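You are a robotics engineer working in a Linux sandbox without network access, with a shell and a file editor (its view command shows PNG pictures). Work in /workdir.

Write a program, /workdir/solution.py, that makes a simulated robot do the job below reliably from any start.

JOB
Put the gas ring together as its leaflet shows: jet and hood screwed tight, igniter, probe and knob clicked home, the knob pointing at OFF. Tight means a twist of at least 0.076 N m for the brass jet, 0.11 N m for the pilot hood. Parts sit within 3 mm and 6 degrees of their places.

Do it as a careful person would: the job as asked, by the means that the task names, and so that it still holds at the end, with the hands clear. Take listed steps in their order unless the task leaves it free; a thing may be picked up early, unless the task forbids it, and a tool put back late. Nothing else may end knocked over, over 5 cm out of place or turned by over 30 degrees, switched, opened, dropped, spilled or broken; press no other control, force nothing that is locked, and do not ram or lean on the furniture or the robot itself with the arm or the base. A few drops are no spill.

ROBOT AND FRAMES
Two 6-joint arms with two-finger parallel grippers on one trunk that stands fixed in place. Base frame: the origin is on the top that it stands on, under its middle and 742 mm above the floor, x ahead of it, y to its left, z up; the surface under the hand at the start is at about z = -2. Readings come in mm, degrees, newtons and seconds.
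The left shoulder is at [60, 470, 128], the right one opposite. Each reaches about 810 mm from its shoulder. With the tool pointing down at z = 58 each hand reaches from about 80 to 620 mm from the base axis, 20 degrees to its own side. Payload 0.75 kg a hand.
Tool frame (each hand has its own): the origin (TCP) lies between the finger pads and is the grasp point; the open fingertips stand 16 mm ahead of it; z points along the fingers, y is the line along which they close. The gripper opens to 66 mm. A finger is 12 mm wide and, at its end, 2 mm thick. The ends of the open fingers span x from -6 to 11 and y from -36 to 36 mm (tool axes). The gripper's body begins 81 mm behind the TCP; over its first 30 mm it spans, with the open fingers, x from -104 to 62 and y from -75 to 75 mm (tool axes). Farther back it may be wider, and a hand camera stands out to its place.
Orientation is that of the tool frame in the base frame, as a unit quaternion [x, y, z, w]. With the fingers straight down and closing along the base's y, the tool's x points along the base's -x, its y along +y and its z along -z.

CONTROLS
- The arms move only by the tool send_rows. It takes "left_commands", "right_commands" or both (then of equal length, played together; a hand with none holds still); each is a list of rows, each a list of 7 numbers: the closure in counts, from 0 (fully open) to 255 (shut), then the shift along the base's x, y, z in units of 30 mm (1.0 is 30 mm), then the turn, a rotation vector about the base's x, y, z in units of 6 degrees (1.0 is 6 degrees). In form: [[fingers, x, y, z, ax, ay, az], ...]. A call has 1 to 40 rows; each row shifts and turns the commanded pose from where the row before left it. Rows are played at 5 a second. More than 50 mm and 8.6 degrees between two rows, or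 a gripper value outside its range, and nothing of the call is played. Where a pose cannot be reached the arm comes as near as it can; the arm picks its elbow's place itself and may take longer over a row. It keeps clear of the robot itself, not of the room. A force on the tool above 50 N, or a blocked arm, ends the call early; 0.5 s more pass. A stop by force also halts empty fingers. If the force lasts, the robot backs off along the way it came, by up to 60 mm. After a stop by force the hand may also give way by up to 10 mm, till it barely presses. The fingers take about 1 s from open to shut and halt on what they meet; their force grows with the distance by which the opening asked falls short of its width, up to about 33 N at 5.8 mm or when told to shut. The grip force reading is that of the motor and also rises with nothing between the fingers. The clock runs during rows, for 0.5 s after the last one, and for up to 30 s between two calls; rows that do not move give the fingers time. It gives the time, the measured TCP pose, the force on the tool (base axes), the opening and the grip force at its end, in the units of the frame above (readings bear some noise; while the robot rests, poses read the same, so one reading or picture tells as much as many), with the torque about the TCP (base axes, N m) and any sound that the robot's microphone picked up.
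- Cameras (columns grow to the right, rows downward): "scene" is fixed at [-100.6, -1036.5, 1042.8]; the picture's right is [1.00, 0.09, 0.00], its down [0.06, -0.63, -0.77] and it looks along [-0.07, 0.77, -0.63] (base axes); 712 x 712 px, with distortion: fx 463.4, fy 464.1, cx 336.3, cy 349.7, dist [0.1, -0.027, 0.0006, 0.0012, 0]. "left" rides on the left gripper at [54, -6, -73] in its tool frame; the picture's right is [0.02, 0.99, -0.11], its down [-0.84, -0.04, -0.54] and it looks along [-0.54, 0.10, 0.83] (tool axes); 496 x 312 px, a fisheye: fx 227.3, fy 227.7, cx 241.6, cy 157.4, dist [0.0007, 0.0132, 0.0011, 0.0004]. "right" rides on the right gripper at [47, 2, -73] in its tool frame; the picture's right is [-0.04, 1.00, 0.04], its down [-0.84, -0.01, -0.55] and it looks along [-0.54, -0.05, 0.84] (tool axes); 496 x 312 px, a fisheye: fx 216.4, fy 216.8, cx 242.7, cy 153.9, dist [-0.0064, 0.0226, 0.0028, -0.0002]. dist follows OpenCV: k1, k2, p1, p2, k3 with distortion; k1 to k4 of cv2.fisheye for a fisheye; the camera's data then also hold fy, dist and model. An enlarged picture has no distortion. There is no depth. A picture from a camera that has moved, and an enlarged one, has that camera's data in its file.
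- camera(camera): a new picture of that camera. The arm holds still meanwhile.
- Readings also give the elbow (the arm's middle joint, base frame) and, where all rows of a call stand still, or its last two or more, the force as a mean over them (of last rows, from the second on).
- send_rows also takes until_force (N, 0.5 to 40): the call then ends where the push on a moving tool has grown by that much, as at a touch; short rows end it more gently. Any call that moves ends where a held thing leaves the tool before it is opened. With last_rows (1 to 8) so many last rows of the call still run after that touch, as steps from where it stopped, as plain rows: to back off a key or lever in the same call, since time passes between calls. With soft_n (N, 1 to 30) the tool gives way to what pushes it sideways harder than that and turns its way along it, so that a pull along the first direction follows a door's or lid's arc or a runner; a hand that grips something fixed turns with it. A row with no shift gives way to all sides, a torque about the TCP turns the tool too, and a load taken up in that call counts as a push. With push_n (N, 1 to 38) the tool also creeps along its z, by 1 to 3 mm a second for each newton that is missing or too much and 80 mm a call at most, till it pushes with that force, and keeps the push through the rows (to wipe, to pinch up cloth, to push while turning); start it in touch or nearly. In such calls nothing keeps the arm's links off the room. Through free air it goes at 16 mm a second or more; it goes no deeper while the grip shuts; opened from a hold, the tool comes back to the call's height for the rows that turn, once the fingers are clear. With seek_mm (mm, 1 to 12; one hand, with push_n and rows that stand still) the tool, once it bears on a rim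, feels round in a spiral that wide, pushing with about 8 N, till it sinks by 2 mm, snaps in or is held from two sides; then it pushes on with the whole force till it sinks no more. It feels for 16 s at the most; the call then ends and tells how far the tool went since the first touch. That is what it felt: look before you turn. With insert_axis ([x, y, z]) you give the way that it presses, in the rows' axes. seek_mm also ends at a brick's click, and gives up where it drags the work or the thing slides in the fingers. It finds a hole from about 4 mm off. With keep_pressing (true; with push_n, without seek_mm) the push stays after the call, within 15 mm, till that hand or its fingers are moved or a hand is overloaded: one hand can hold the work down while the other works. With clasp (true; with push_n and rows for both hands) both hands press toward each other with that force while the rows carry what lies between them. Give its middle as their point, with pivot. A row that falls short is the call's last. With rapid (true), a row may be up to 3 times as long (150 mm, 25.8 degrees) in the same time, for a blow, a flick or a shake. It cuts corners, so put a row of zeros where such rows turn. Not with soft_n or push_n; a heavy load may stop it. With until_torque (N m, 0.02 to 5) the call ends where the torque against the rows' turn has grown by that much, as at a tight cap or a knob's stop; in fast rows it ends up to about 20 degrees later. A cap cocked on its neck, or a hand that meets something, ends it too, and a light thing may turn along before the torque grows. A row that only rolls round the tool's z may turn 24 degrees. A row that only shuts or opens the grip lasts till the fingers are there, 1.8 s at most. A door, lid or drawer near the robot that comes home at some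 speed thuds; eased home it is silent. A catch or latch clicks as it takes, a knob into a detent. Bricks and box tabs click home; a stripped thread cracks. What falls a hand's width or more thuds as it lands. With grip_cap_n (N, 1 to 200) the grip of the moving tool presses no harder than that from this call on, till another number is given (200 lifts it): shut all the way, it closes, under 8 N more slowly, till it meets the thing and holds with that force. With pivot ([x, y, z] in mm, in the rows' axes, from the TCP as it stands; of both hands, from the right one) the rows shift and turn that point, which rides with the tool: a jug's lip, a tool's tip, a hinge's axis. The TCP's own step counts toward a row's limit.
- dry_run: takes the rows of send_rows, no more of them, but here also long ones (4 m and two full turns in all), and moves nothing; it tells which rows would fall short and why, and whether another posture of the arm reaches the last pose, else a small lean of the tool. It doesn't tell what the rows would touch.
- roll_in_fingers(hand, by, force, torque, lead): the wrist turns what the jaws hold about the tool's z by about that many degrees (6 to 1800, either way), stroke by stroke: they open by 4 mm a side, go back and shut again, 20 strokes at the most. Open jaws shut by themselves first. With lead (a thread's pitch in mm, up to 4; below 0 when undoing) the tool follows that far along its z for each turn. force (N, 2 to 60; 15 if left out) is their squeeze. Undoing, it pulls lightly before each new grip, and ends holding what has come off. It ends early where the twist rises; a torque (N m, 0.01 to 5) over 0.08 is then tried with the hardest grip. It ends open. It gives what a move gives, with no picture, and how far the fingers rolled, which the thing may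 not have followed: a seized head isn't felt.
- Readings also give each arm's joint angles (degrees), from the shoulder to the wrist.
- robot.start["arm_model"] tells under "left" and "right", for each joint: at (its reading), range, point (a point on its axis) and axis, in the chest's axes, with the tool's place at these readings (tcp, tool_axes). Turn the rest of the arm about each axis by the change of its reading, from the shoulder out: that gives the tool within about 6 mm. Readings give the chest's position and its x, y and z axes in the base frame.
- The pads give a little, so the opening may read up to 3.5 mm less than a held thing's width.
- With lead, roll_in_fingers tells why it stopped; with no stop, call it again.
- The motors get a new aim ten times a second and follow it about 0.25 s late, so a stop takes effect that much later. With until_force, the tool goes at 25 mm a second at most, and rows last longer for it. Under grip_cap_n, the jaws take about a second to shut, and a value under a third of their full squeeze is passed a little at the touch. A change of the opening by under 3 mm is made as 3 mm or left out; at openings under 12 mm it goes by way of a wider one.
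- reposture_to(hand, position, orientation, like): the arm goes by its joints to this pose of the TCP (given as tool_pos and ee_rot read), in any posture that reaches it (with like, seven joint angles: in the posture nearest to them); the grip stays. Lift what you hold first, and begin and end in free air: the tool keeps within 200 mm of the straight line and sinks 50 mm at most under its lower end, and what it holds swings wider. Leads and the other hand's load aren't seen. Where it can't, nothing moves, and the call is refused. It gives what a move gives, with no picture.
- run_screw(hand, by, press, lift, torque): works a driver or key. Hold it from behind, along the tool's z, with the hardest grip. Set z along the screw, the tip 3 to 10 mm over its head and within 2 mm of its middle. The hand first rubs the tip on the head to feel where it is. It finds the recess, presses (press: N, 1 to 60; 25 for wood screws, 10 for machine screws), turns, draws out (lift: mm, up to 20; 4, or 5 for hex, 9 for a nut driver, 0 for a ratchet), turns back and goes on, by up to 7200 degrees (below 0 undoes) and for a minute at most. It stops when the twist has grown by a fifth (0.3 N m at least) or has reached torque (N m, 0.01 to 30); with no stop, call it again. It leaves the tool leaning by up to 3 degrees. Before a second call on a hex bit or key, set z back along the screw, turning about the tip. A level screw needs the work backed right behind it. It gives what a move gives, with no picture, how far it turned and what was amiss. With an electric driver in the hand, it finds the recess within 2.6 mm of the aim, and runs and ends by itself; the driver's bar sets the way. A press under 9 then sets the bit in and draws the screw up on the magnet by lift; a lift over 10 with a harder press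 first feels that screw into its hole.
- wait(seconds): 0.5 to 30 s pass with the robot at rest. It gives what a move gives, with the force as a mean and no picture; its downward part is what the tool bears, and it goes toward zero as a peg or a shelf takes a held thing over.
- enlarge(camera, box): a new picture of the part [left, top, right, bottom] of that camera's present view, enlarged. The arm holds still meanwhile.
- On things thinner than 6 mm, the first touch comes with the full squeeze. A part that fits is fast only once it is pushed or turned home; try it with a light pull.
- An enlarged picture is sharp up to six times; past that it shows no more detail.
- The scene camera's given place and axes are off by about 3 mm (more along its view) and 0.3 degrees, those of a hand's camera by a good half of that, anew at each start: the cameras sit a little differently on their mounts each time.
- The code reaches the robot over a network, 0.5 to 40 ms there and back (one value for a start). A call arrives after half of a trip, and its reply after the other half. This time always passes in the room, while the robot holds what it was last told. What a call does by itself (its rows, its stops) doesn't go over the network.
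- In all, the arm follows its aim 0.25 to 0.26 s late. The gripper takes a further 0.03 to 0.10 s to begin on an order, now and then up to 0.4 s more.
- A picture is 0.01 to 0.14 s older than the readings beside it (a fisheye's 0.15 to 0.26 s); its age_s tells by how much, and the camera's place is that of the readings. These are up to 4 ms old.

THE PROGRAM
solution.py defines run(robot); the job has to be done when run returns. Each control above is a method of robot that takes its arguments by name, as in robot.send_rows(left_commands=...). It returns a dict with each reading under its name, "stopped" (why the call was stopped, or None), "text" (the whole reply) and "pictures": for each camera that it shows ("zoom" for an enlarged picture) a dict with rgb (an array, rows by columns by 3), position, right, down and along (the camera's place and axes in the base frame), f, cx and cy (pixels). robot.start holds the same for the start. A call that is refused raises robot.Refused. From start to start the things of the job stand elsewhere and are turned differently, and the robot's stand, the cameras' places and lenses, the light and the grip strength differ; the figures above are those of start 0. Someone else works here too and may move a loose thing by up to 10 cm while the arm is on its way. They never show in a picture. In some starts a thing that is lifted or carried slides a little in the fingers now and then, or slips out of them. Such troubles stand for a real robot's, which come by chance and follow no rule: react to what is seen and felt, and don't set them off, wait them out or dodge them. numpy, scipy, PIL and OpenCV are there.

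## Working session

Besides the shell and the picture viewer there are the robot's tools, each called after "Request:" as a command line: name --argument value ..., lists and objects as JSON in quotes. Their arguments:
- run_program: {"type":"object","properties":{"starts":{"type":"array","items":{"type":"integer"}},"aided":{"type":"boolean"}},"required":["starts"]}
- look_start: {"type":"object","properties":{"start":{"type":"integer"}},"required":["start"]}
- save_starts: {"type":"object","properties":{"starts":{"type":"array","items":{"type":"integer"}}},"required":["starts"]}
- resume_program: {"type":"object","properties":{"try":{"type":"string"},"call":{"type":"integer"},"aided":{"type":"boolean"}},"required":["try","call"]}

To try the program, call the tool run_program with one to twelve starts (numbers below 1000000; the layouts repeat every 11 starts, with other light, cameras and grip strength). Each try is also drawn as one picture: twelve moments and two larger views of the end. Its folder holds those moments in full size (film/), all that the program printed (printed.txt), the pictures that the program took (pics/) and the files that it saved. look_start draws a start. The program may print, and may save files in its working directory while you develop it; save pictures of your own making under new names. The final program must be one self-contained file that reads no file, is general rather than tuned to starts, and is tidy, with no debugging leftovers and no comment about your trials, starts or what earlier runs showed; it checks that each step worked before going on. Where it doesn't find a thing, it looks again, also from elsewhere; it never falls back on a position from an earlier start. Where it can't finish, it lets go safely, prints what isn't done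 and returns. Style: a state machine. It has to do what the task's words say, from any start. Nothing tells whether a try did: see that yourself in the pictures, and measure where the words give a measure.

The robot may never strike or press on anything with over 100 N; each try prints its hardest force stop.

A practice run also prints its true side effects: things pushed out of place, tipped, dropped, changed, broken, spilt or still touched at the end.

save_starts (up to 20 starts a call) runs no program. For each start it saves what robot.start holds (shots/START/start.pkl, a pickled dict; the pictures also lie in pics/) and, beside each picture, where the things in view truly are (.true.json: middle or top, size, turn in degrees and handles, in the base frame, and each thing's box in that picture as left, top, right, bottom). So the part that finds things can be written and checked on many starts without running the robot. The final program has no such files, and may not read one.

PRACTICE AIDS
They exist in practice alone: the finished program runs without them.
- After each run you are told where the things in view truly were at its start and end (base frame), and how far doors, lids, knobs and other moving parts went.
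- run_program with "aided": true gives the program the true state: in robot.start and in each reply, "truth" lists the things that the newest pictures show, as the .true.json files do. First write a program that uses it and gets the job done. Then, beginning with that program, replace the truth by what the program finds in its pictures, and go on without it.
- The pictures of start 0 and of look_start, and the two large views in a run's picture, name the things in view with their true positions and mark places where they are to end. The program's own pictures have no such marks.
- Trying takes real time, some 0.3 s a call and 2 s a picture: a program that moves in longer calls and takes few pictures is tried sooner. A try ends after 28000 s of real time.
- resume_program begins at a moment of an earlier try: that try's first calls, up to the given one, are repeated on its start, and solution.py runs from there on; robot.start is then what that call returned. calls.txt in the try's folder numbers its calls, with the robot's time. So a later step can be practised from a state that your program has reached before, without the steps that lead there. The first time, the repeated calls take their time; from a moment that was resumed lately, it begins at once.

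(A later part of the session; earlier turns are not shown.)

View /workdir/pics/m.png

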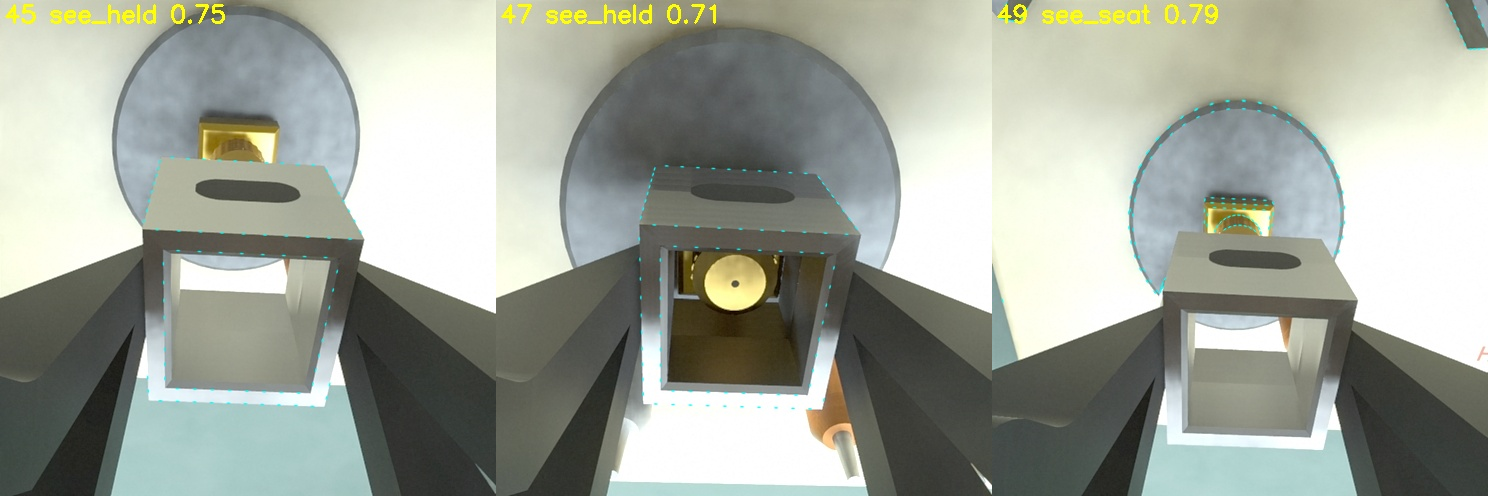

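```bash
cd /workdir && ls && wc -l src/*.py && ls runs | tail -20 && cat src/h_job.py
```

```text
dev
pics
runs
shots
solution.py
src
start0
tools
  123 src/a_geom.py
  368 src/b_models.py
  287 src/c_vision.py
  192 src/d_arm.py
  178 src/e_plan.py
  182 src/f_scene.py
   96 src/g_route.py
  502 src/h_job.py
 1928 total
loose16.pkl
loose18.pkl
loose3.pkl
loose4.pkl
loose6.pkl
loose8.pkl
loose9.pkl
probe.npy
sup.pkl
sv0.pkl
sv1.pkl
sv10.pkl
sv13.pkl
sv16.pkl
sv18.pkl
sv3.pkl
sv4.pkl
sv6.pkl
sv8.pkl
sv9.pkl
# ----------------------------------------------------------------- the job

# Where a hand stands for the survey: distance from its shoulder, heading toward the middle, outward tilt.
SURVEY = [(190, -12, -4), (190, 32, -4), (190, 75, 0), (350, 72, 8), (510, 62, 12), (510, 42, 12),
          (350, 45, 8), (450, 22, 8), (340, 12, 8), (430, -10, 8)]
SURE = 0.57  # a part with a lower score gets a closer look
PROBES = [(0, 0), (0, 0), (1.4, 0), (-1.4, 0), (0, 1.4), (0, -1.4)]  # where to aim in the tries at a seat
MARGIN = 1.5  # of the twist that is felt over the one that is asked for
MAX_MOVES = 16  # for one step
MAX_SURVEYS = 3  # for one step
MAX_TROUBLES = 30


class Job:
    """The state machine.  Each state is a method that returns the next state.

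    survey > calibrate > take_stock > plan > approach > take > carry > seat > fasten > release > check > plan ... > finish
    A part that is not where it should be leads to search, any other Trouble to recover.
    """

    def __init__(self, robot):
        self.robot = robot
        self.arms = [Arm(robot, "left"), Arm(robot, "right")]
        self.arm = self.arms[0]  # the one at work
        self.parked = set()
        self.scene = Scene()
        self.pictures = []  # of the table, since it last changed
        self.step = self.part = self.move = None
        self.grasp = None  # the tool's pose on the part while that is held
        self.twists = []  # read while screwing
        self.counts = Counter()  # of what has been tried in this step

    def run(self):
        state, troubles = self.survey, 0
        state = self.first_state(state)  #DBG
        while state:
            try:
                self.trace(state)  #DBG
                state = state()
            except (Trouble, self.robot.Refused) as trouble:
                print(f"{state.__name__}: {trouble}")
                troubles += 1
                state = self.recover if troubles < MAX_TROUBLES else self.finish

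    def count(self, what):
        self.counts[what] += 1
        return self.counts[what]

    # ---- moving

    def park(self, arm):
        if arm not in self.parked:
            home = shift(290, np.copysign(490, arm.shoulder[1]), 230) @ DOWN
            arm.follow(find_path(arm, home, self.scene.terrain(), np.zeros((0, 3))))
            self.parked.add(arm)

    def travel(self, arm, goal):
        self.park(self.arms[arm is self.arms[0]])
        self.parked.discard(arm)
        self.arm = arm
        if self.grasp is None:
            arm.follow(find_path(arm, goal, self.scene.terrain(), np.zeros((0, 3))))
        else:
            arm.follow(find_path(arm, goal, self.scene.terrain(self.part), apply(inv(self.grasp), self.part.kind.skin)))
        if norm((arm.tool - goal)[:3, 3]) > 8:
            arm.glide(goal, 25)
        if norm((arm.tool - goal)[:3, 3]) > 20:
            raise Trouble(f"the {arm.side} hand did not get to its place")

    def back_out(self):
        """Draw the open fingers back from a part."""
        arm = self.arm
        arm.creep(arm.tool @ shift(z=-STAND_OFF), -arm.tool[:3, 2], PAD, (10, 12))

    # ---- looking

    @property
    def held_pose(self):
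        return self.arm.tool @ inv(self.grasp)

    def look_round(self, point):
        """Near pictures of a place from several sides."""
        terrain = self.scene.terrain()
        for distances in ((170, 220), (280, 340)):
            tools, arm = max(((viewpoints(arm, point, distances, terrain), arm) for arm in self.arms), key=lambda item: len(item[0]))
            if len(tools) > 8:
                break
        pictures = []
        arm.set_jaws(66)
        for T in varied(arm, tools, 3):
            self.travel(arm, T)
            pictures += [*arm.panorama(), arm.picture(point, 75)]
        return pictures

    def see_seat(self, i):
        """Measure the body, and then the piece that carries a seat, from where the hand is."""
        scene = self.scene
        screens = [(self.part.kind.shape, self.part.pose if self.grasp is None else self.held_pose)]
        picture = self.arm.picture(scene.seat_of(i)[:3, 3], 85)
        for reach, turns in ((8, [0]), (45, range(-16, 17, 2))):
            start = picture.search(scene.assembly, scene.body @ rz(turns), reach, screens)[0][1]
            prior = scene.body if len(turns) == 1 else shift(z=scene.table - start[2, 3]) @ start
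            fit = picture.fit(scene.assembly, prior, spread(prior, (reach, reach, 0.3), (0.05, 0.05, reach / 20)), start, screens, 9)
            print("   body", round(fit.score, 2), err(scene.body, fit.pose))  #DBG
            if fit.score > 0.42:
                break
        else:
            raise Trouble("the body is not where it was")
        scene.put(None, fit.pose)
        base = scene.base_of(i)
        shape, pose, others = scene.group(base)
        play = spread(pose, (1.2, 1.2, 0.1), (0.05, 0.05, 0.2 if base is None else 3))
        fit = max((picture.fit(shape, pose, play, start, screens + others, 9)
                   for start in pose @ rz([0] if base is None else [0, -3, 3, -6, 6])), key=lambda fit: fit.score)
        print("   base", round(fit.score, 2), err(pose, fit.pose))  #DBG
        if fit.score > 0.4:
            scene.put(base, fit.pose)

    def see_held(self):
        """Measure how the part sits in the fingers; it may have slid or swung."""
        arm, kind = self.arm, self.part.kind
        picture = arm.picture(apply(self.held_pose, [kind.shape.middle])[0], kind.shape.radius + 14)
        pads = picture.tool @ shift(*PAD)
        swings = np.arange(0, 24, 130 / kind.shape.radius)
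        guesses = pads @ ry(np.r_[swings, -swings[1:]]) @ shift(*-PAD) @ inv(self.grasp)
        degrees = (4, 4, 2) if kind.name == "dish" else (0.6, 2.5, 2 if kind.name == "knob" or kind.round else 0.6)
        fit = picture.match(kind, guesses, 8, (2, 0.7, 1), degrees, pads)
        print("   held", round(fit.score, 2), round(arm.width, 1), err(inv(fit.pose) @ pads, self.grasp @ shift(*PAD)))  #DBG
        if fit.score > 0.35:
            self.grasp = inv(fit.pose) @ picture.tool
        return fit.score > 0.35

    def holding(self):
        """Whether the part is in the fingers, by their opening and, for a thin one, by sight."""
        width = self.part.kind.widths[self.move.style]
        if width < 6:
            return self.arm.width < width + 3 and self.see_held()
        return -4.5 < self.arm.width - width < 2

    def see_part(self, reach):
        """Measure the part where it lies; tells whether it was seen."""
        part, kind = self.part, self.part.kind
        picture = self.arm.picture(part.middle, kind.shape.radius + reach)
        flat = part.seat is None and part.bottom < self.scene.table + 4 and kind.name not in RACKED
        middle = shift(*part.middle)
        turns = [0, -5, 5, -10, 10] if len(kind.attitudes(part.pose)) > 1 else [0]
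        play = reach if part.seat is None else 0.8
        fit = picture.match(kind, middle @ rz(turns) @ inv(middle) @ part.pose, reach, (play, play, 1.2 if flat else 2),
                            (0.4, 0.4, 6) if flat else (2.5, 2.5, 6), screens=self.scene.screens(part))
        colour = picture.share(kind.colour, apply(fit.pose, kind.core))
        print("   part", round(fit.score, 2), round(colour, 2), err(part.pose, fit.pose))  #DBG
        if fit.score > 0.4 and colour > 0.2:
            part.pose = fit.pose
        return part.pose is fit.pose

    # ---- states: finding things

    def survey(self):
        """Take pictures of the whole table with both hands."""
        aside = (0, -9, 5)[(self.count("surveys") - 1) % 3]
        for arm in self.arms[::-1]:
            arm.set_jaws(66)
            pictures = []
            for radius, heading, tilt in SURVEY:
                way = shift(*arm.shoulder[:2]) @ rz(-np.sign(arm.shoulder[1]) * (heading + aside))
                self.travel(arm, way @ shift(radius - 4 * abs(aside), 0, 265) @ ry(-tilt) @ DOWN)
                pictures += arm.panorama()
            arm.table_tint = table_tint(pictures)
            self.pictures += pictures
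        return self.calibrate if self.scene.body is None else self.take_stock

    def calibrate(self):
        """Look at the body from many postures to learn each arm's errors and the gas ring's size."""
        shape = body_shape()
        found = find_body(shape, self.pictures[::4])
        if found.score < 0.55:
            raise Trouble("the gas ring's body is not in sight")
        body, sightings = shift(z=-found.pose[2, 3]) @ level(found.pose), []
        middle = apply(body, [shape.middle])[0]
        for arm in self.arms:
            tools = viewpoints(arm, middle, (200, 260), self.scene.terrain())
            if len(tools) < 40:
                tools = viewpoints(arm, middle, (220, 280, 340, 400), self.scene.terrain())
            for T in varied(arm, tools, 8):
                self.travel(arm, T)
                picture = arm.picture(middle, 160)
                sightings.append((picture, locate(picture, shape, body, 70)))
        body, scale, error = calibrate(self.arms, sightings, body)
        print("   calibrated", np.array([scale, error]), np.array([fit.score for _, fit in sightings]))  #DBG
        self.pictures += [picture for picture, _ in sightings]
        for _ in range(2):
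            sightings = [(picture, resight(picture, shape, body, scale)) for picture, _ in sightings]
            body, scale, error = calibrate(self.arms, sightings, body)
        print("   calibrated", np.array([scale, error]), np.array([fit.score for _, fit in sightings]), log(body))  #DBG
        if error > 1.5:
            raise Trouble("the pictures of the body do not agree")
        for picture in self.pictures:
            picture.update()
        self.scene.body = body
        self.scene.set_scale(scale)
        return self.take_stock

    def take_stock(self):
        """Find the parts in the survey's pictures and chart the rest of the table."""
        scene = self.scene
        scene.review(self.pictures)
        scene.take_stock(self.pictures)
        scene.draw_chart(self.pictures)
        doubtful = [part for part in scene.loose if part.score < SURE]
        for part in doubtful:
            if part.score < SURE and part in scene.loose:
                self.pictures += self.look_round(part.middle)
                scene.review(self.pictures)
        if doubtful:
            scene.take_stock(self.pictures)
            scene.draw_chart(self.pictures)
        lacking = any(scene.lacking(name) for name in scene.kinds)
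        return self.survey if lacking and self.counts["surveys"] < 2 else self.plan

    def search(self):
        """Look for a part round the place where it was last, and failing that on the whole table."""
        scene, part = self.scene, self.part
        scene.loose.remove(part)
        self.part = None
        self.pictures = self.look_round(part.middle)
        scene.review(self.pictures)
        scene.take_stock(self.pictures)
        return self.survey if any(scene.lacking(name) for name in scene.kinds) else self.plan

    # ---- states: one step of the leaflet

    def plan(self):
        """Choose the next part, its seat, the arm and the grasp."""
        scene = self.scene
        self.pictures = []
        if not scene.todo:
            return self.finish
        name = STEPS[scene.todo[0]].name
        if not scene.parts(name):
            return self.survey if self.counts["surveys"] < MAX_SURVEYS else self.finish
        options = []
        for part in [self.part] if self.part in scene.parts(name) else scene.parts(name):
            router = Router(scene, self.arms, part)
            step = self.step if self.step in scene.todo else router.hardest_seat()
            move = router.next_move(step)
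            options += [(move, part, step)] * (move is not None)
        if not options or self.count("moves") > MAX_MOVES:
            print(f"plan: no way is left to get the {name} to its seat")
            return self.finish
        self.move, self.part, self.step = min(options, key=lambda option: option[0].cost)
        print("PLAN", name, self.step, "cost", round(self.move.cost, 1), "LR"[self.move.side], "to", self.move.seat, self.move.final, "lean", round(angle_deg((self.part.pose @ self.move.intent)[:3, 2], -UP)), self.part.pose[:3, 3], self.move.target[:3, 3])  #DBG
        return self.approach

    def approach(self):
        """Bring the open hand before the part and look at it from there."""
        arm, part = self.arms[self.move.side], self.part
        planned = part.pose
        arm.set_jaws(part.kind.opening)
        self.travel(arm, part.pose @ self.move.intent @ shift(z=-STAND_OFF))
        if not self.see_part(20):
            return self.search
        change = log(inv(planned) @ part.pose)
        if norm(change[:3]) > 10 or norm(change[3:]) > 10 * DEG:
            return self.plan
        arm.glide(part.pose @ self.move.intent @ shift(z=8 - STAND_OFF))
        return self.take if self.see_part(8) else self.search

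    def take(self):
        """Go in, grip, and lift the part unless it already sits where it is to be fastened."""
        arm, part, move = self.arm, self.part, self.move
        kind, goal = part.kind, part.pose @ move.intent
        left = arm.creep(goal, goal[:3, 2], PAD, (2, 12))
        print("   at part", round(left, 1), err(goal, arm.tool), arm.force)  #DBG
        if left < 3:
            arm.jaws(0)
            self.grasp = move.intent @ exp(log(inv(goal) @ arm.tool) * (1, 0, 1, 0, 1, 0))
        if self.grasp is None or not self.holding():
            print(f"take: the fingers missed the {kind.name}")
            self.grasp = None
            part.penalties[move.side, move.style] += 1.5
            arm.jaws(kind.opening)
            self.back_out()
            return self.plan
        self.see_held()
        arm.sounds.clear()
        if part.fast or part.seat == move.seat and move.final and kind.proud and self.count("pushes") % (3 if kind.name in CLICKS else 9):
            return self.fasten
        part.seat, part.penalties[:] = None, 0
        arm.creep(shift(z=kind.depth + 6) @ arm.tool, UP, PAD, (6, 8))
        return self.carry

    def carry(self):
        """Bring the part over the place where it is to go."""
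        arm, kind, move = self.arm, self.part.kind, self.move
        targets = move.target @ kind.turns
        costs = hold_costs(arm, targets @ move.intent, kind.opening, kind.hover, self.scene.terrain(self.part))
        rolls = arm.joints(targets @ self.grasp)[:, 5]
        costs = np.minimum(costs, 50) + arm.strain(targets @ self.grasp)
        costs += rolls if move.final and kind.name in TWISTS else 0.1 * abs(rolls - arm.q[5])
        self.move = move._replace(target=targets[costs.argmin()])
        self.travel(arm, shift(z=kind.hover) @ self.move.target @ self.grasp)
        if not self.holding():
            raise Trouble(f"the {kind.name} has left the fingers")
        return self.set_down if move.seat is None else self.seat

    def set_down(self):
        """Stand the part on the table for a new grasp."""
        arm = self.arm
        self.see_held()
        goal, foot = self.move.target @ self.grasp, inv(self.grasp)[:3, 3]
        arm.glide(shift(z=18) @ goal)
        arm.creep(shift(z=3) @ goal, -UP, foot, (2, 6))
        arm.creep(shift(z=-3) @ goal, -UP, foot, (1.5, 1.5), 0.2, 3.5)
        print("   set", err(self.move.target, self.held_pose), arm.force)  #DBG
        return self.release

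    def seat(self):
        """Look, let the part down into its seat, and look again; try anew where it has not gone in."""
        arm, kind, scene, i = self.arm, self.part.kind, self.scene, self.move.seat
        for probe in PROBES:
            if kind.name == "support":  # its foot shows best against the bare deck
                arm.glide(scene.seat_of(i) @ shift(0, 22, kind.hover) @ self.grasp)
                self.see_held()
                arm.glide(scene.seat_of(i) @ shift(z=kind.hover) @ self.grasp)
            else:
                self.see_held()
            self.see_seat(i)
            goal = kind.nearest(scene.seat_of(i), self.move.target) @ shift(*probe) @ self.grasp
            foot = inv(self.grasp)[:3, 3]
            if np.isinf(arm.strain(goal)) and np.isinf(arm.strain(shift(z=kind.hover) @ goal)):
                break
            far = norm((goal - arm.tool)[:2, 3]) > 14
            arm.glide(shift(z=kind.hover - 3 * (not far)) @ goal)
            if far:
                continue
            arm.sounds.clear()
            arm.creep(shift(z=kind.depth) @ goal, -UP, foot, (2, 6))
            print("   entry", err(goal @ inv(self.grasp), self.held_pose), arm.force)  #DBG
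            beyond = 3 if kind.proud else 0.3
            arm.lower(shift(z=-beyond) @ goal, foot, beyond + min(kind.entered, kind.proud + 2.5))
            print("   down", err(goal @ inv(self.grasp), self.held_pose), arm.force, arm.sounds)  #DBG
            if not self.holding():
                break
            self.see_held()
            high = scene.misfit(i, self.held_pose).high
            print("   SEAT", kind.name, np.array(scene.misfit(i, self.held_pose)))  #DBG
            self.part.fast = kind.name in CLICKS and arm.heard_click()
            if high < kind.entered or self.part.fast:
                self.part.seat = i
                return self.fasten if self.move.final and square(kind, self.grasp) else self.release
            arm.creep(shift(z=kind.hover - high) @ arm.tool, UP, PAD, (6, 10))
        raise Trouble(f"the {kind.name} did not go into its seat")

    def fasten(self):
        """Screw or push the part home."""
        part, name = self.part, self.part.kind.name
        if name in TWISTS:
            part.fast = self.screw(TWISTS[name])
        if name in CLICKS:
            part.fast = part.fast or self.click()
        if name in ("hood", "knob") and part.fast:
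            self.turn_true()
        return self.release

    def screw(self, twist):
        """One stroke of the wrist, with a grip that slips before the thread can strip; tells whether the part is tight."""
        arm, stiff = self.arm, 0
        grip = 19 if self.count("strokes") < 7 else 33
        while arm.q[5] < UPPER_LIMITS[5] - 16 * DEG:
            free = np.median([0.04] * 5 + self.twists)
            arm.roll(4 if stiff else 16, grip)
            self.twists.append(arm.twist)
            stiff = stiff + 1 if arm.twist - free > 0.055 else 0
            if stiff: print("   stiff", round(arm.q[5] / DEG), np.array([free, arm.twist]), grip, np.array(self.scene.misfit(self.step, self.held_pose)), arm.force)  #DBG
            if arm.twist - free > MARGIN * twist:
                for _ in range(2):
                    arm.roll(0.4, grip)
                    self.twists.append(arm.twist)
                print("   tight?", np.array(self.twists[-3:]))  #DBG
                if np.mean(self.twists[-3:]) - free > MARGIN * twist:
                    return True
            grip += 3 * (stiff > 1)
        print("   stroke", np.round(np.array(self.twists[-19:]) * 100).astype(int), np.array(self.scene.misfit(self.step, self.held_pose)), arm.force)  #DBG
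        return False

    def click(self):
        """Push the part until it is heard to snap in."""
        arm = self.arm
        for _ in range(16):
            if arm.heard_click() or arm.force[2] > 38 or self.scene.misfit(self.step, self.held_pose).high < -4:
                break
            arm.press(3)
            print("   press", np.array(self.scene.misfit(self.step, self.held_pose)), arm.force, arm.sounds)  #DBG
        return arm.heard_click()

    def skew(self):
        """By how many degrees the held knob is turned from OFF, or the cross under the held hood from the body."""
        scene = self.scene
        self.see_seat(self.step)
        if self.part.kind.name == "knob":
            self.see_held()
            return scene.misfit(self.step, self.held_pose).turn_deg
        return log(inv(scene.body) @ scene.seat_of(self.step))[5] / DEG

    def turn_true(self):
        """Point the knob at OFF, or bring back the cross, which tightening the hood has turned in its play."""
        arm = self.arm
        arm.unload()
        for _ in range(5):
            error = self.skew()
            print("   skew", round(error, 1), arm.twist)  #DBG
            if abs(error) < 1.2 or abs(arm.q[5] + error * DEG) > UPPER_LIMITS[5] + 4 * DEG:
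                break
            arm.roll(error)

    def release(self):
        """Take the push off, open the fingers and draw them back."""
        arm, part = self.arm, self.part
        arm.set_jaws(0 if self.holding() else arm.width)
        arm.unload()
        part.pose, self.grasp = self.held_pose, None
        if part.seat is not None and not part.kind.proud:
            part.pose = part.kind.nearest(self.scene.seat_of(part.seat), part.pose)
        arm.jaws(min(part.kind.opening, part.kind.widths[self.move.style] + 14))
        self.back_out()
        return self.check if part.seat == self.step and (part.fast or not part.kind.proud) else self.plan

    def check(self):
        """See that the part sits in its place; only then is the step done."""
        scene, part = self.scene, self.part
        self.see_seat(self.step)
        part.pose = part.kind.nearest(scene.seat_of(self.step), part.pose)
        if not self.see_part(8) and not part.fast:
            return self.search
        misfit = scene.misfit(self.step, part.pose)
        print("   CHECK", part.kind.name, np.array(misfit), np.array([log(T)[5] / DEG for i, T in scene.mounted.items() if i in (3, 5)]))  #DBG
        down = part.fast or misfit.aside < 3 and misfit.high < part.kind.entered and misfit.tilt_deg < 7
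        if down and abs(misfit.turn_deg) < (3.5 if part.fast else 6):
            scene.loose.remove(part)
            scene.put(self.step, scene.seat_of(self.step) @ rz(misfit.turn_deg))
            self.counts.clear()
            self.twists.clear()
        return self.plan

    # ---- states: trouble and the end

    def recover(self):
        """Get clear, find the body again, and go on from what the hand holds."""
        arm, scene = self.arm, self.scene
        if scene.body is None:
            return self.survey if self.counts["surveys"] < MAX_SURVEYS else self.finish
        if self.grasp is not None and self.part.kind.name in CLICKS and arm.heard_click():
            self.part.seat, self.part.fast = self.move.seat, True
        if self.grasp is not None and self.part.seat is not None:
            return self.release
        lost = self.grasp is not None and not self.holding()
        if lost:
            self.part.pose, self.part.seat, self.grasp = shift(*arm.tool[:2, 3], scene.table), None, None
        arm.glide(arm.tool_at(raised(arm, arm.tool, max(arm.tool[2, 3], scene.table + 170), REACH)))
        if lost:
            return self.search
        self.find_body_again()
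        if self.grasp is None:
            if self.part in scene.loose:
                self.part.penalties[self.move.side, self.move.style] += 1.5
            return self.plan
        router = Router(scene, self.arms, self.part)
        move = router.next_move(self.step, self.move) if self.count("recoveries") % 2 else None
        move = move or router.next_move(self.step, self.move, set_down=True)
        self.move = move or self.move
        return self.carry if move else self.finish

    def find_body_again(self):
        arm, scene = self.arm, self.scene
        for T in varied(arm, viewpoints(arm, scene.centre, (300, 360), Terrain(Terrain.uncharted() + 40, FIXTURES)), 3):
            self.travel(arm, T)
            picture = arm.picture(scene.centre, 230)
            fit = max(locate(picture, scene.assembly, scene.body, 30), find_body(scene.assembly, [picture]), key=lambda f: f.score)
            prior = shift(z=scene.table - fit.pose[2, 3]) @ level(fit.pose)
            fit = picture.fit(scene.assembly, prior, spread(prior, (10, 10, 0.3), (0.05, 0.05, 3)), fit.pose)
            print("   body again", round(fit.score, 2), err(scene.body, fit.pose))  #DBG
            if fit.score > 0.5:
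                scene.put(None, fit.pose)
                return

    def finish(self):
        """Put down what is still held, take the hands away and say what is left to do."""
        with suppress(Trouble, self.robot.Refused):
            if self.grasp is not None:
                self.arm.creep(shift(z=self.scene.table - self.held_pose[2, 3]) @ self.arm.tool, -UP, PAD, (3, 8))
        with suppress(Trouble, self.robot.Refused):
            if self.grasp is not None:
                self.release()
        for arm in self.arms:
            with suppress(Trouble, self.robot.Refused):
                self.park(arm)
        left = ", ".join(STEPS[i].name for i in self.scene.todo)
        print(f"Not done: {left}." if left else "The gas ring is assembled.")


def run(robot):
    Job(robot).run()
```

```bash
cd /workdir && cat src/d_arm.py
```

```text
# -------------------------------------------------------------------- arms

SLACK = np.array([0.2, 0.9, 0.45, 0.18, 0.28, 0.18]) * DEG  # half the joints' friction band
STIFFNESS = np.array([100.0, 205, 200, 30, 100, 6]) * 1000  # N mm per radian
TOUCH = 9.5  # N: an upward force that the joints' friction does not explain
FULL_GRIP = 200  # N: lifts the cap on the grip


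class Arm:
    """One arm with its gripper and camera.

    q holds the joint angles as read, aim those that are commanded.  The true
    angles differ from q by constant offsets, which calibration finds.
    """

    def __init__(self, robot, side):
        self.robot, self.side = robot, side
        start = robot.start
        self.shoulder = np.add(start["arm_model"][side]["point"][1], np.round(start["chest position"]))
        self.offsets, self.stand = np.zeros(6), np.eye(4)
        self.mounts_read = []
        self.calm = True
        self.closure, self.grip = 0.0, FULL_GRIP
        self.sounds = set()
        self.note(start)
        self.aim = self.q
        self.lens = start["pictures"][side]
        self.mount = self.given_mount = inv(self.tool) @ camera_pose(self.lens)

    def note(self, reply):
        T = shift(*reply[self.side + "_tool_pos"])
        T[:3, :3] = Rotation.from_quat(reply[self.side + "_ee_rot"]).as_matrix()
        self.q = solve(self.shoulder, T)
        self.width = reply[self.side + "_width"]
        self.force = np.array(reply[self.side + "_ft_force"])
        self.twist = -T[:3, 2] @ reply[self.side + "_ft_torque"]  # against a clockwise roll
        self.sounds |= {word for word in ("click", "snap") if word in reply["text"]}

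    def heard_click(self):
        return bool(self.sounds)

    def tool_at(self, q):
        return self.stand @ links(self.shoulder, q + self.offsets)[1]

    @property
    def tool(self):
        return self.tool_at(self.q)

    def joints(self, T):
        return solve(self.shoulder, inv(self.stand) @ T) - self.offsets

    def strain(self, T):
        """A cost of tool poses: infinite out of reach, high near the joints' limits or the mast."""
        q = self.joints(T)
        out = (T[..., :3, 3] - HAND * T[..., :3, 2] - self.shoulder)[..., :2]
        along = np.clip(-out @ self.shoulder[:2] / (out * out).sum(-1), 0, 1)
        mast = norm(self.shoulder[:2] + along[..., None] * out, axis=-1, keepdims=True)
        room = np.concatenate([np.minimum(q - LOWER_LIMITS, UPPER_LIMITS - q) / DEG, (mast - 75) / 2], -1)
        return np.where(room.min(-1) < 0, np.inf, np.clip(1 - room / 15, 0, 1).sum(-1))

    def zoom(self, centre, half):
        """A picture of a square of the camera's view."""
        if not self.calm:
            self.note(self.robot.wait(seconds=0.5))
            self.calm = True
        size = np.array(self.lens["rgb"].shape[1::-1])
        half = np.clip(half, 42, size[1] / 2)
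        centre = np.clip(centre, half, size - half)
        data = self.robot.enlarge(camera=self.side, box=np.r_[centre - half, centre + half].tolist())["pictures"]["zoom"]
        self.mounts_read.append(log(inv(links(self.shoulder, self.q)[1]) @ camera_pose(data)))
        return Picture(data, self)

    def picture(self, point, radius):
        """A picture of the ball of that radius round a point."""
        X = apply(inv(self.tool @ self.mount), [point])[0]
        aside = norm(X[:2]) + 1e-9
        centre = X[:2] / aside * np.arctan2(aside, X[2]) * self.lens["f"] + (self.lens["cx"], self.lens["cy"])
        return self.zoom(centre, np.arctan2(radius, norm(X)) * self.lens["f"])

    def panorama(self):
        """A wide picture, and overlapping sharper ones of what lies beyond the fingertips."""
        return [self.zoom((self.lens["cx"] + aside, 0), half) for aside, half in ((0, np.inf), (-95, 72), (0, 88), (95, 72))]

    def command(self, aim):
        """The pose to command so that the arm sags to these joint angles."""
        reach = norm((links(self.shoulder, aim)[1] @ shift(z=-130))[:2, 3] - self.shoulder[:2])
        return links(self.shoulder, aim - np.array([0, reach / 310, 0.4, 0, 0, 0]) * DEG)[1]

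    def play(self, aims, grip=FULL_GRIP):
        """Command these joint angles one after the other."""
        rows = []
        for aim in aims:
            A, B = self.command(self.aim), self.command(aim)
            step = np.r_[(B - A)[:3, 3] / 30, log(B @ inv(A))[3:] / (6 * DEG)]
            n = int(max(norm(step[:3]) / 1.65, norm(step[3:]) / 1.42)) + 1
            rows += [[self.closure, *(step / n).round(5).tolist()]] * n
            self.aim = aim
        for i in range(0, len(rows), 40):
            options = {} if grip == self.grip else {"grip_cap_n": grip}
            reply = self.robot.send_rows(**{self.side + "_commands": rows[i:i + 40]}, **options)
            self.grip = grip
            self.note(reply)
            self.calm = False
            if reply["stopped"]:
                self.aim = self.q
                raise Trouble(f"the {self.side} arm was stopped: {reply['stopped']}")

    def rest(self):
        self.play([self.aim])

    def set_jaws(self, opening):
        self.closure = float(np.clip(255 * (1 - opening / 66), 0, 255))

    def jaws(self, opening):
        self.set_jaws(opening)
        self.rest()

    def follow(self, path):
        """Go through joint angles in free air, leading each joint by its friction."""
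        aims, start, q, lead = [], self.q, self.q, np.clip(self.aim - self.q, -SLACK, SLACK)
        for goal in path:
            lead = np.clip(lead + 5 * (goal - q), -SLACK, SLACK)
            aims.append(goal + lead)
            q = goal
        self.play(aims + aims[-1:])
        dragged = (abs(lead) >= SLACK) & (abs(self.q - start) > SLACK)
        self.aim = self.q + np.where(dragged, lead, np.clip(self.aim - self.q, -SLACK, SLACK))

    def line(self, start, end, pace):
        """Joint angles along a straight line between two tool poses."""
        move = log(inv(start) @ end)
        n = int(max(norm(move[:3]) / pace, norm(move[3:]) / (8 * DEG))) + 1
        return self.joints(np.array([start @ exp(move * k / n) for k in range(1, n + 1)]))

    def glide(self, T, pace=15):
        self.follow(self.line(self.tool, T, pace))

    def nudge(self, step, twist, tip):
        """Shift the command, and turn it about the point tip (tool frame)."""
        J = jacobian(self.shoulder, self.q + self.offsets)
        self.play([self.aim + np.linalg.solve(J, np.r_[step - np.cross(twist, self.tool[:3, :3] @ tip), twist])])

    def creep(self, goal, way, tip, pace=(2, 10), gain=0.5, lag=22.0):
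        """Go along the unit vector way to a tool pose in short steps that keep the point tip on its line.

        Ends early where the hand bears on something or lags that far behind.  Gives the distance that is left.
        """
        behind = 0.0
        error = (goal - self.tool)[:3] @ np.r_[tip, 1]
        while error @ way > 0.6 and behind < lag and (self.force[2] < TOUCH or way[2] > 0):
            left = error @ way
            step = min(np.clip(0.35 * left, *pace), max(left, 1.0))
            self.nudge(gain * (error - left * way) + step * way, 0.7 * gain * log(goal @ inv(self.tool))[3:], tip)
            error = (goal - self.tool)[:3] @ np.r_[tip, 1]
            behind = max(0.0, behind + step - 1.3 * (left - error @ way))
        return error @ way

    def flex(self, force, tip=PAD):
        """How far the command must shift for the point tip to push harder by that force."""
        J = jacobian(self.shoulder, self.q)
        return np.r_[force, np.cross(self.tool[:3, :3] @ tip, force)] @ J / STIFFNESS

    def press(self, newtons):
        self.play([self.aim + self.flex(-newtons * UP)])

    def lower(self, goal, tip, slack):
        """Creep down to within slack of a pose; where the point tip sticks on a chamfer, push it toward its line."""
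        sideways = np.zeros(6)
        for _ in range(5):
            if self.creep(goal, -UP, tip, (2, 3.5), 0.3) < slack:
                break
            error = (goal - self.tool)[:3] @ np.r_[tip, 1] * (1, 1, 0)
            print("   stuck", (goal - self.tool)[:3] @ np.r_[tip, 1], self.force)  #DBG
            if norm(error) > 3.5 or self.heard_click():
                break
            push = self.flex(0.9 * error / max(norm(error), 0.4), tip)
            sideways += push
            self.play([self.aim + push])
        if sideways.any():
            self.play([self.aim - sideways])
            self.creep(goal, -UP, tip, (2, 3.5), 0.3)

    def unload(self):
        for _ in range(6):
            if self.force[2] < 8:
                break
            self.press(0.6 * (3 - self.force[2]))

    def roll(self, degrees, grip=FULL_GRIP):
        """Turn the wrist alone; clockwise, as seen along the fingers, is above 0."""
        steps = np.linspace(0, degrees * DEG, int(abs(degrees) / 8.2) + 2)[1:]
        self.play(self.aim + steps[:, None] * np.eye(6)[5], grip)
```

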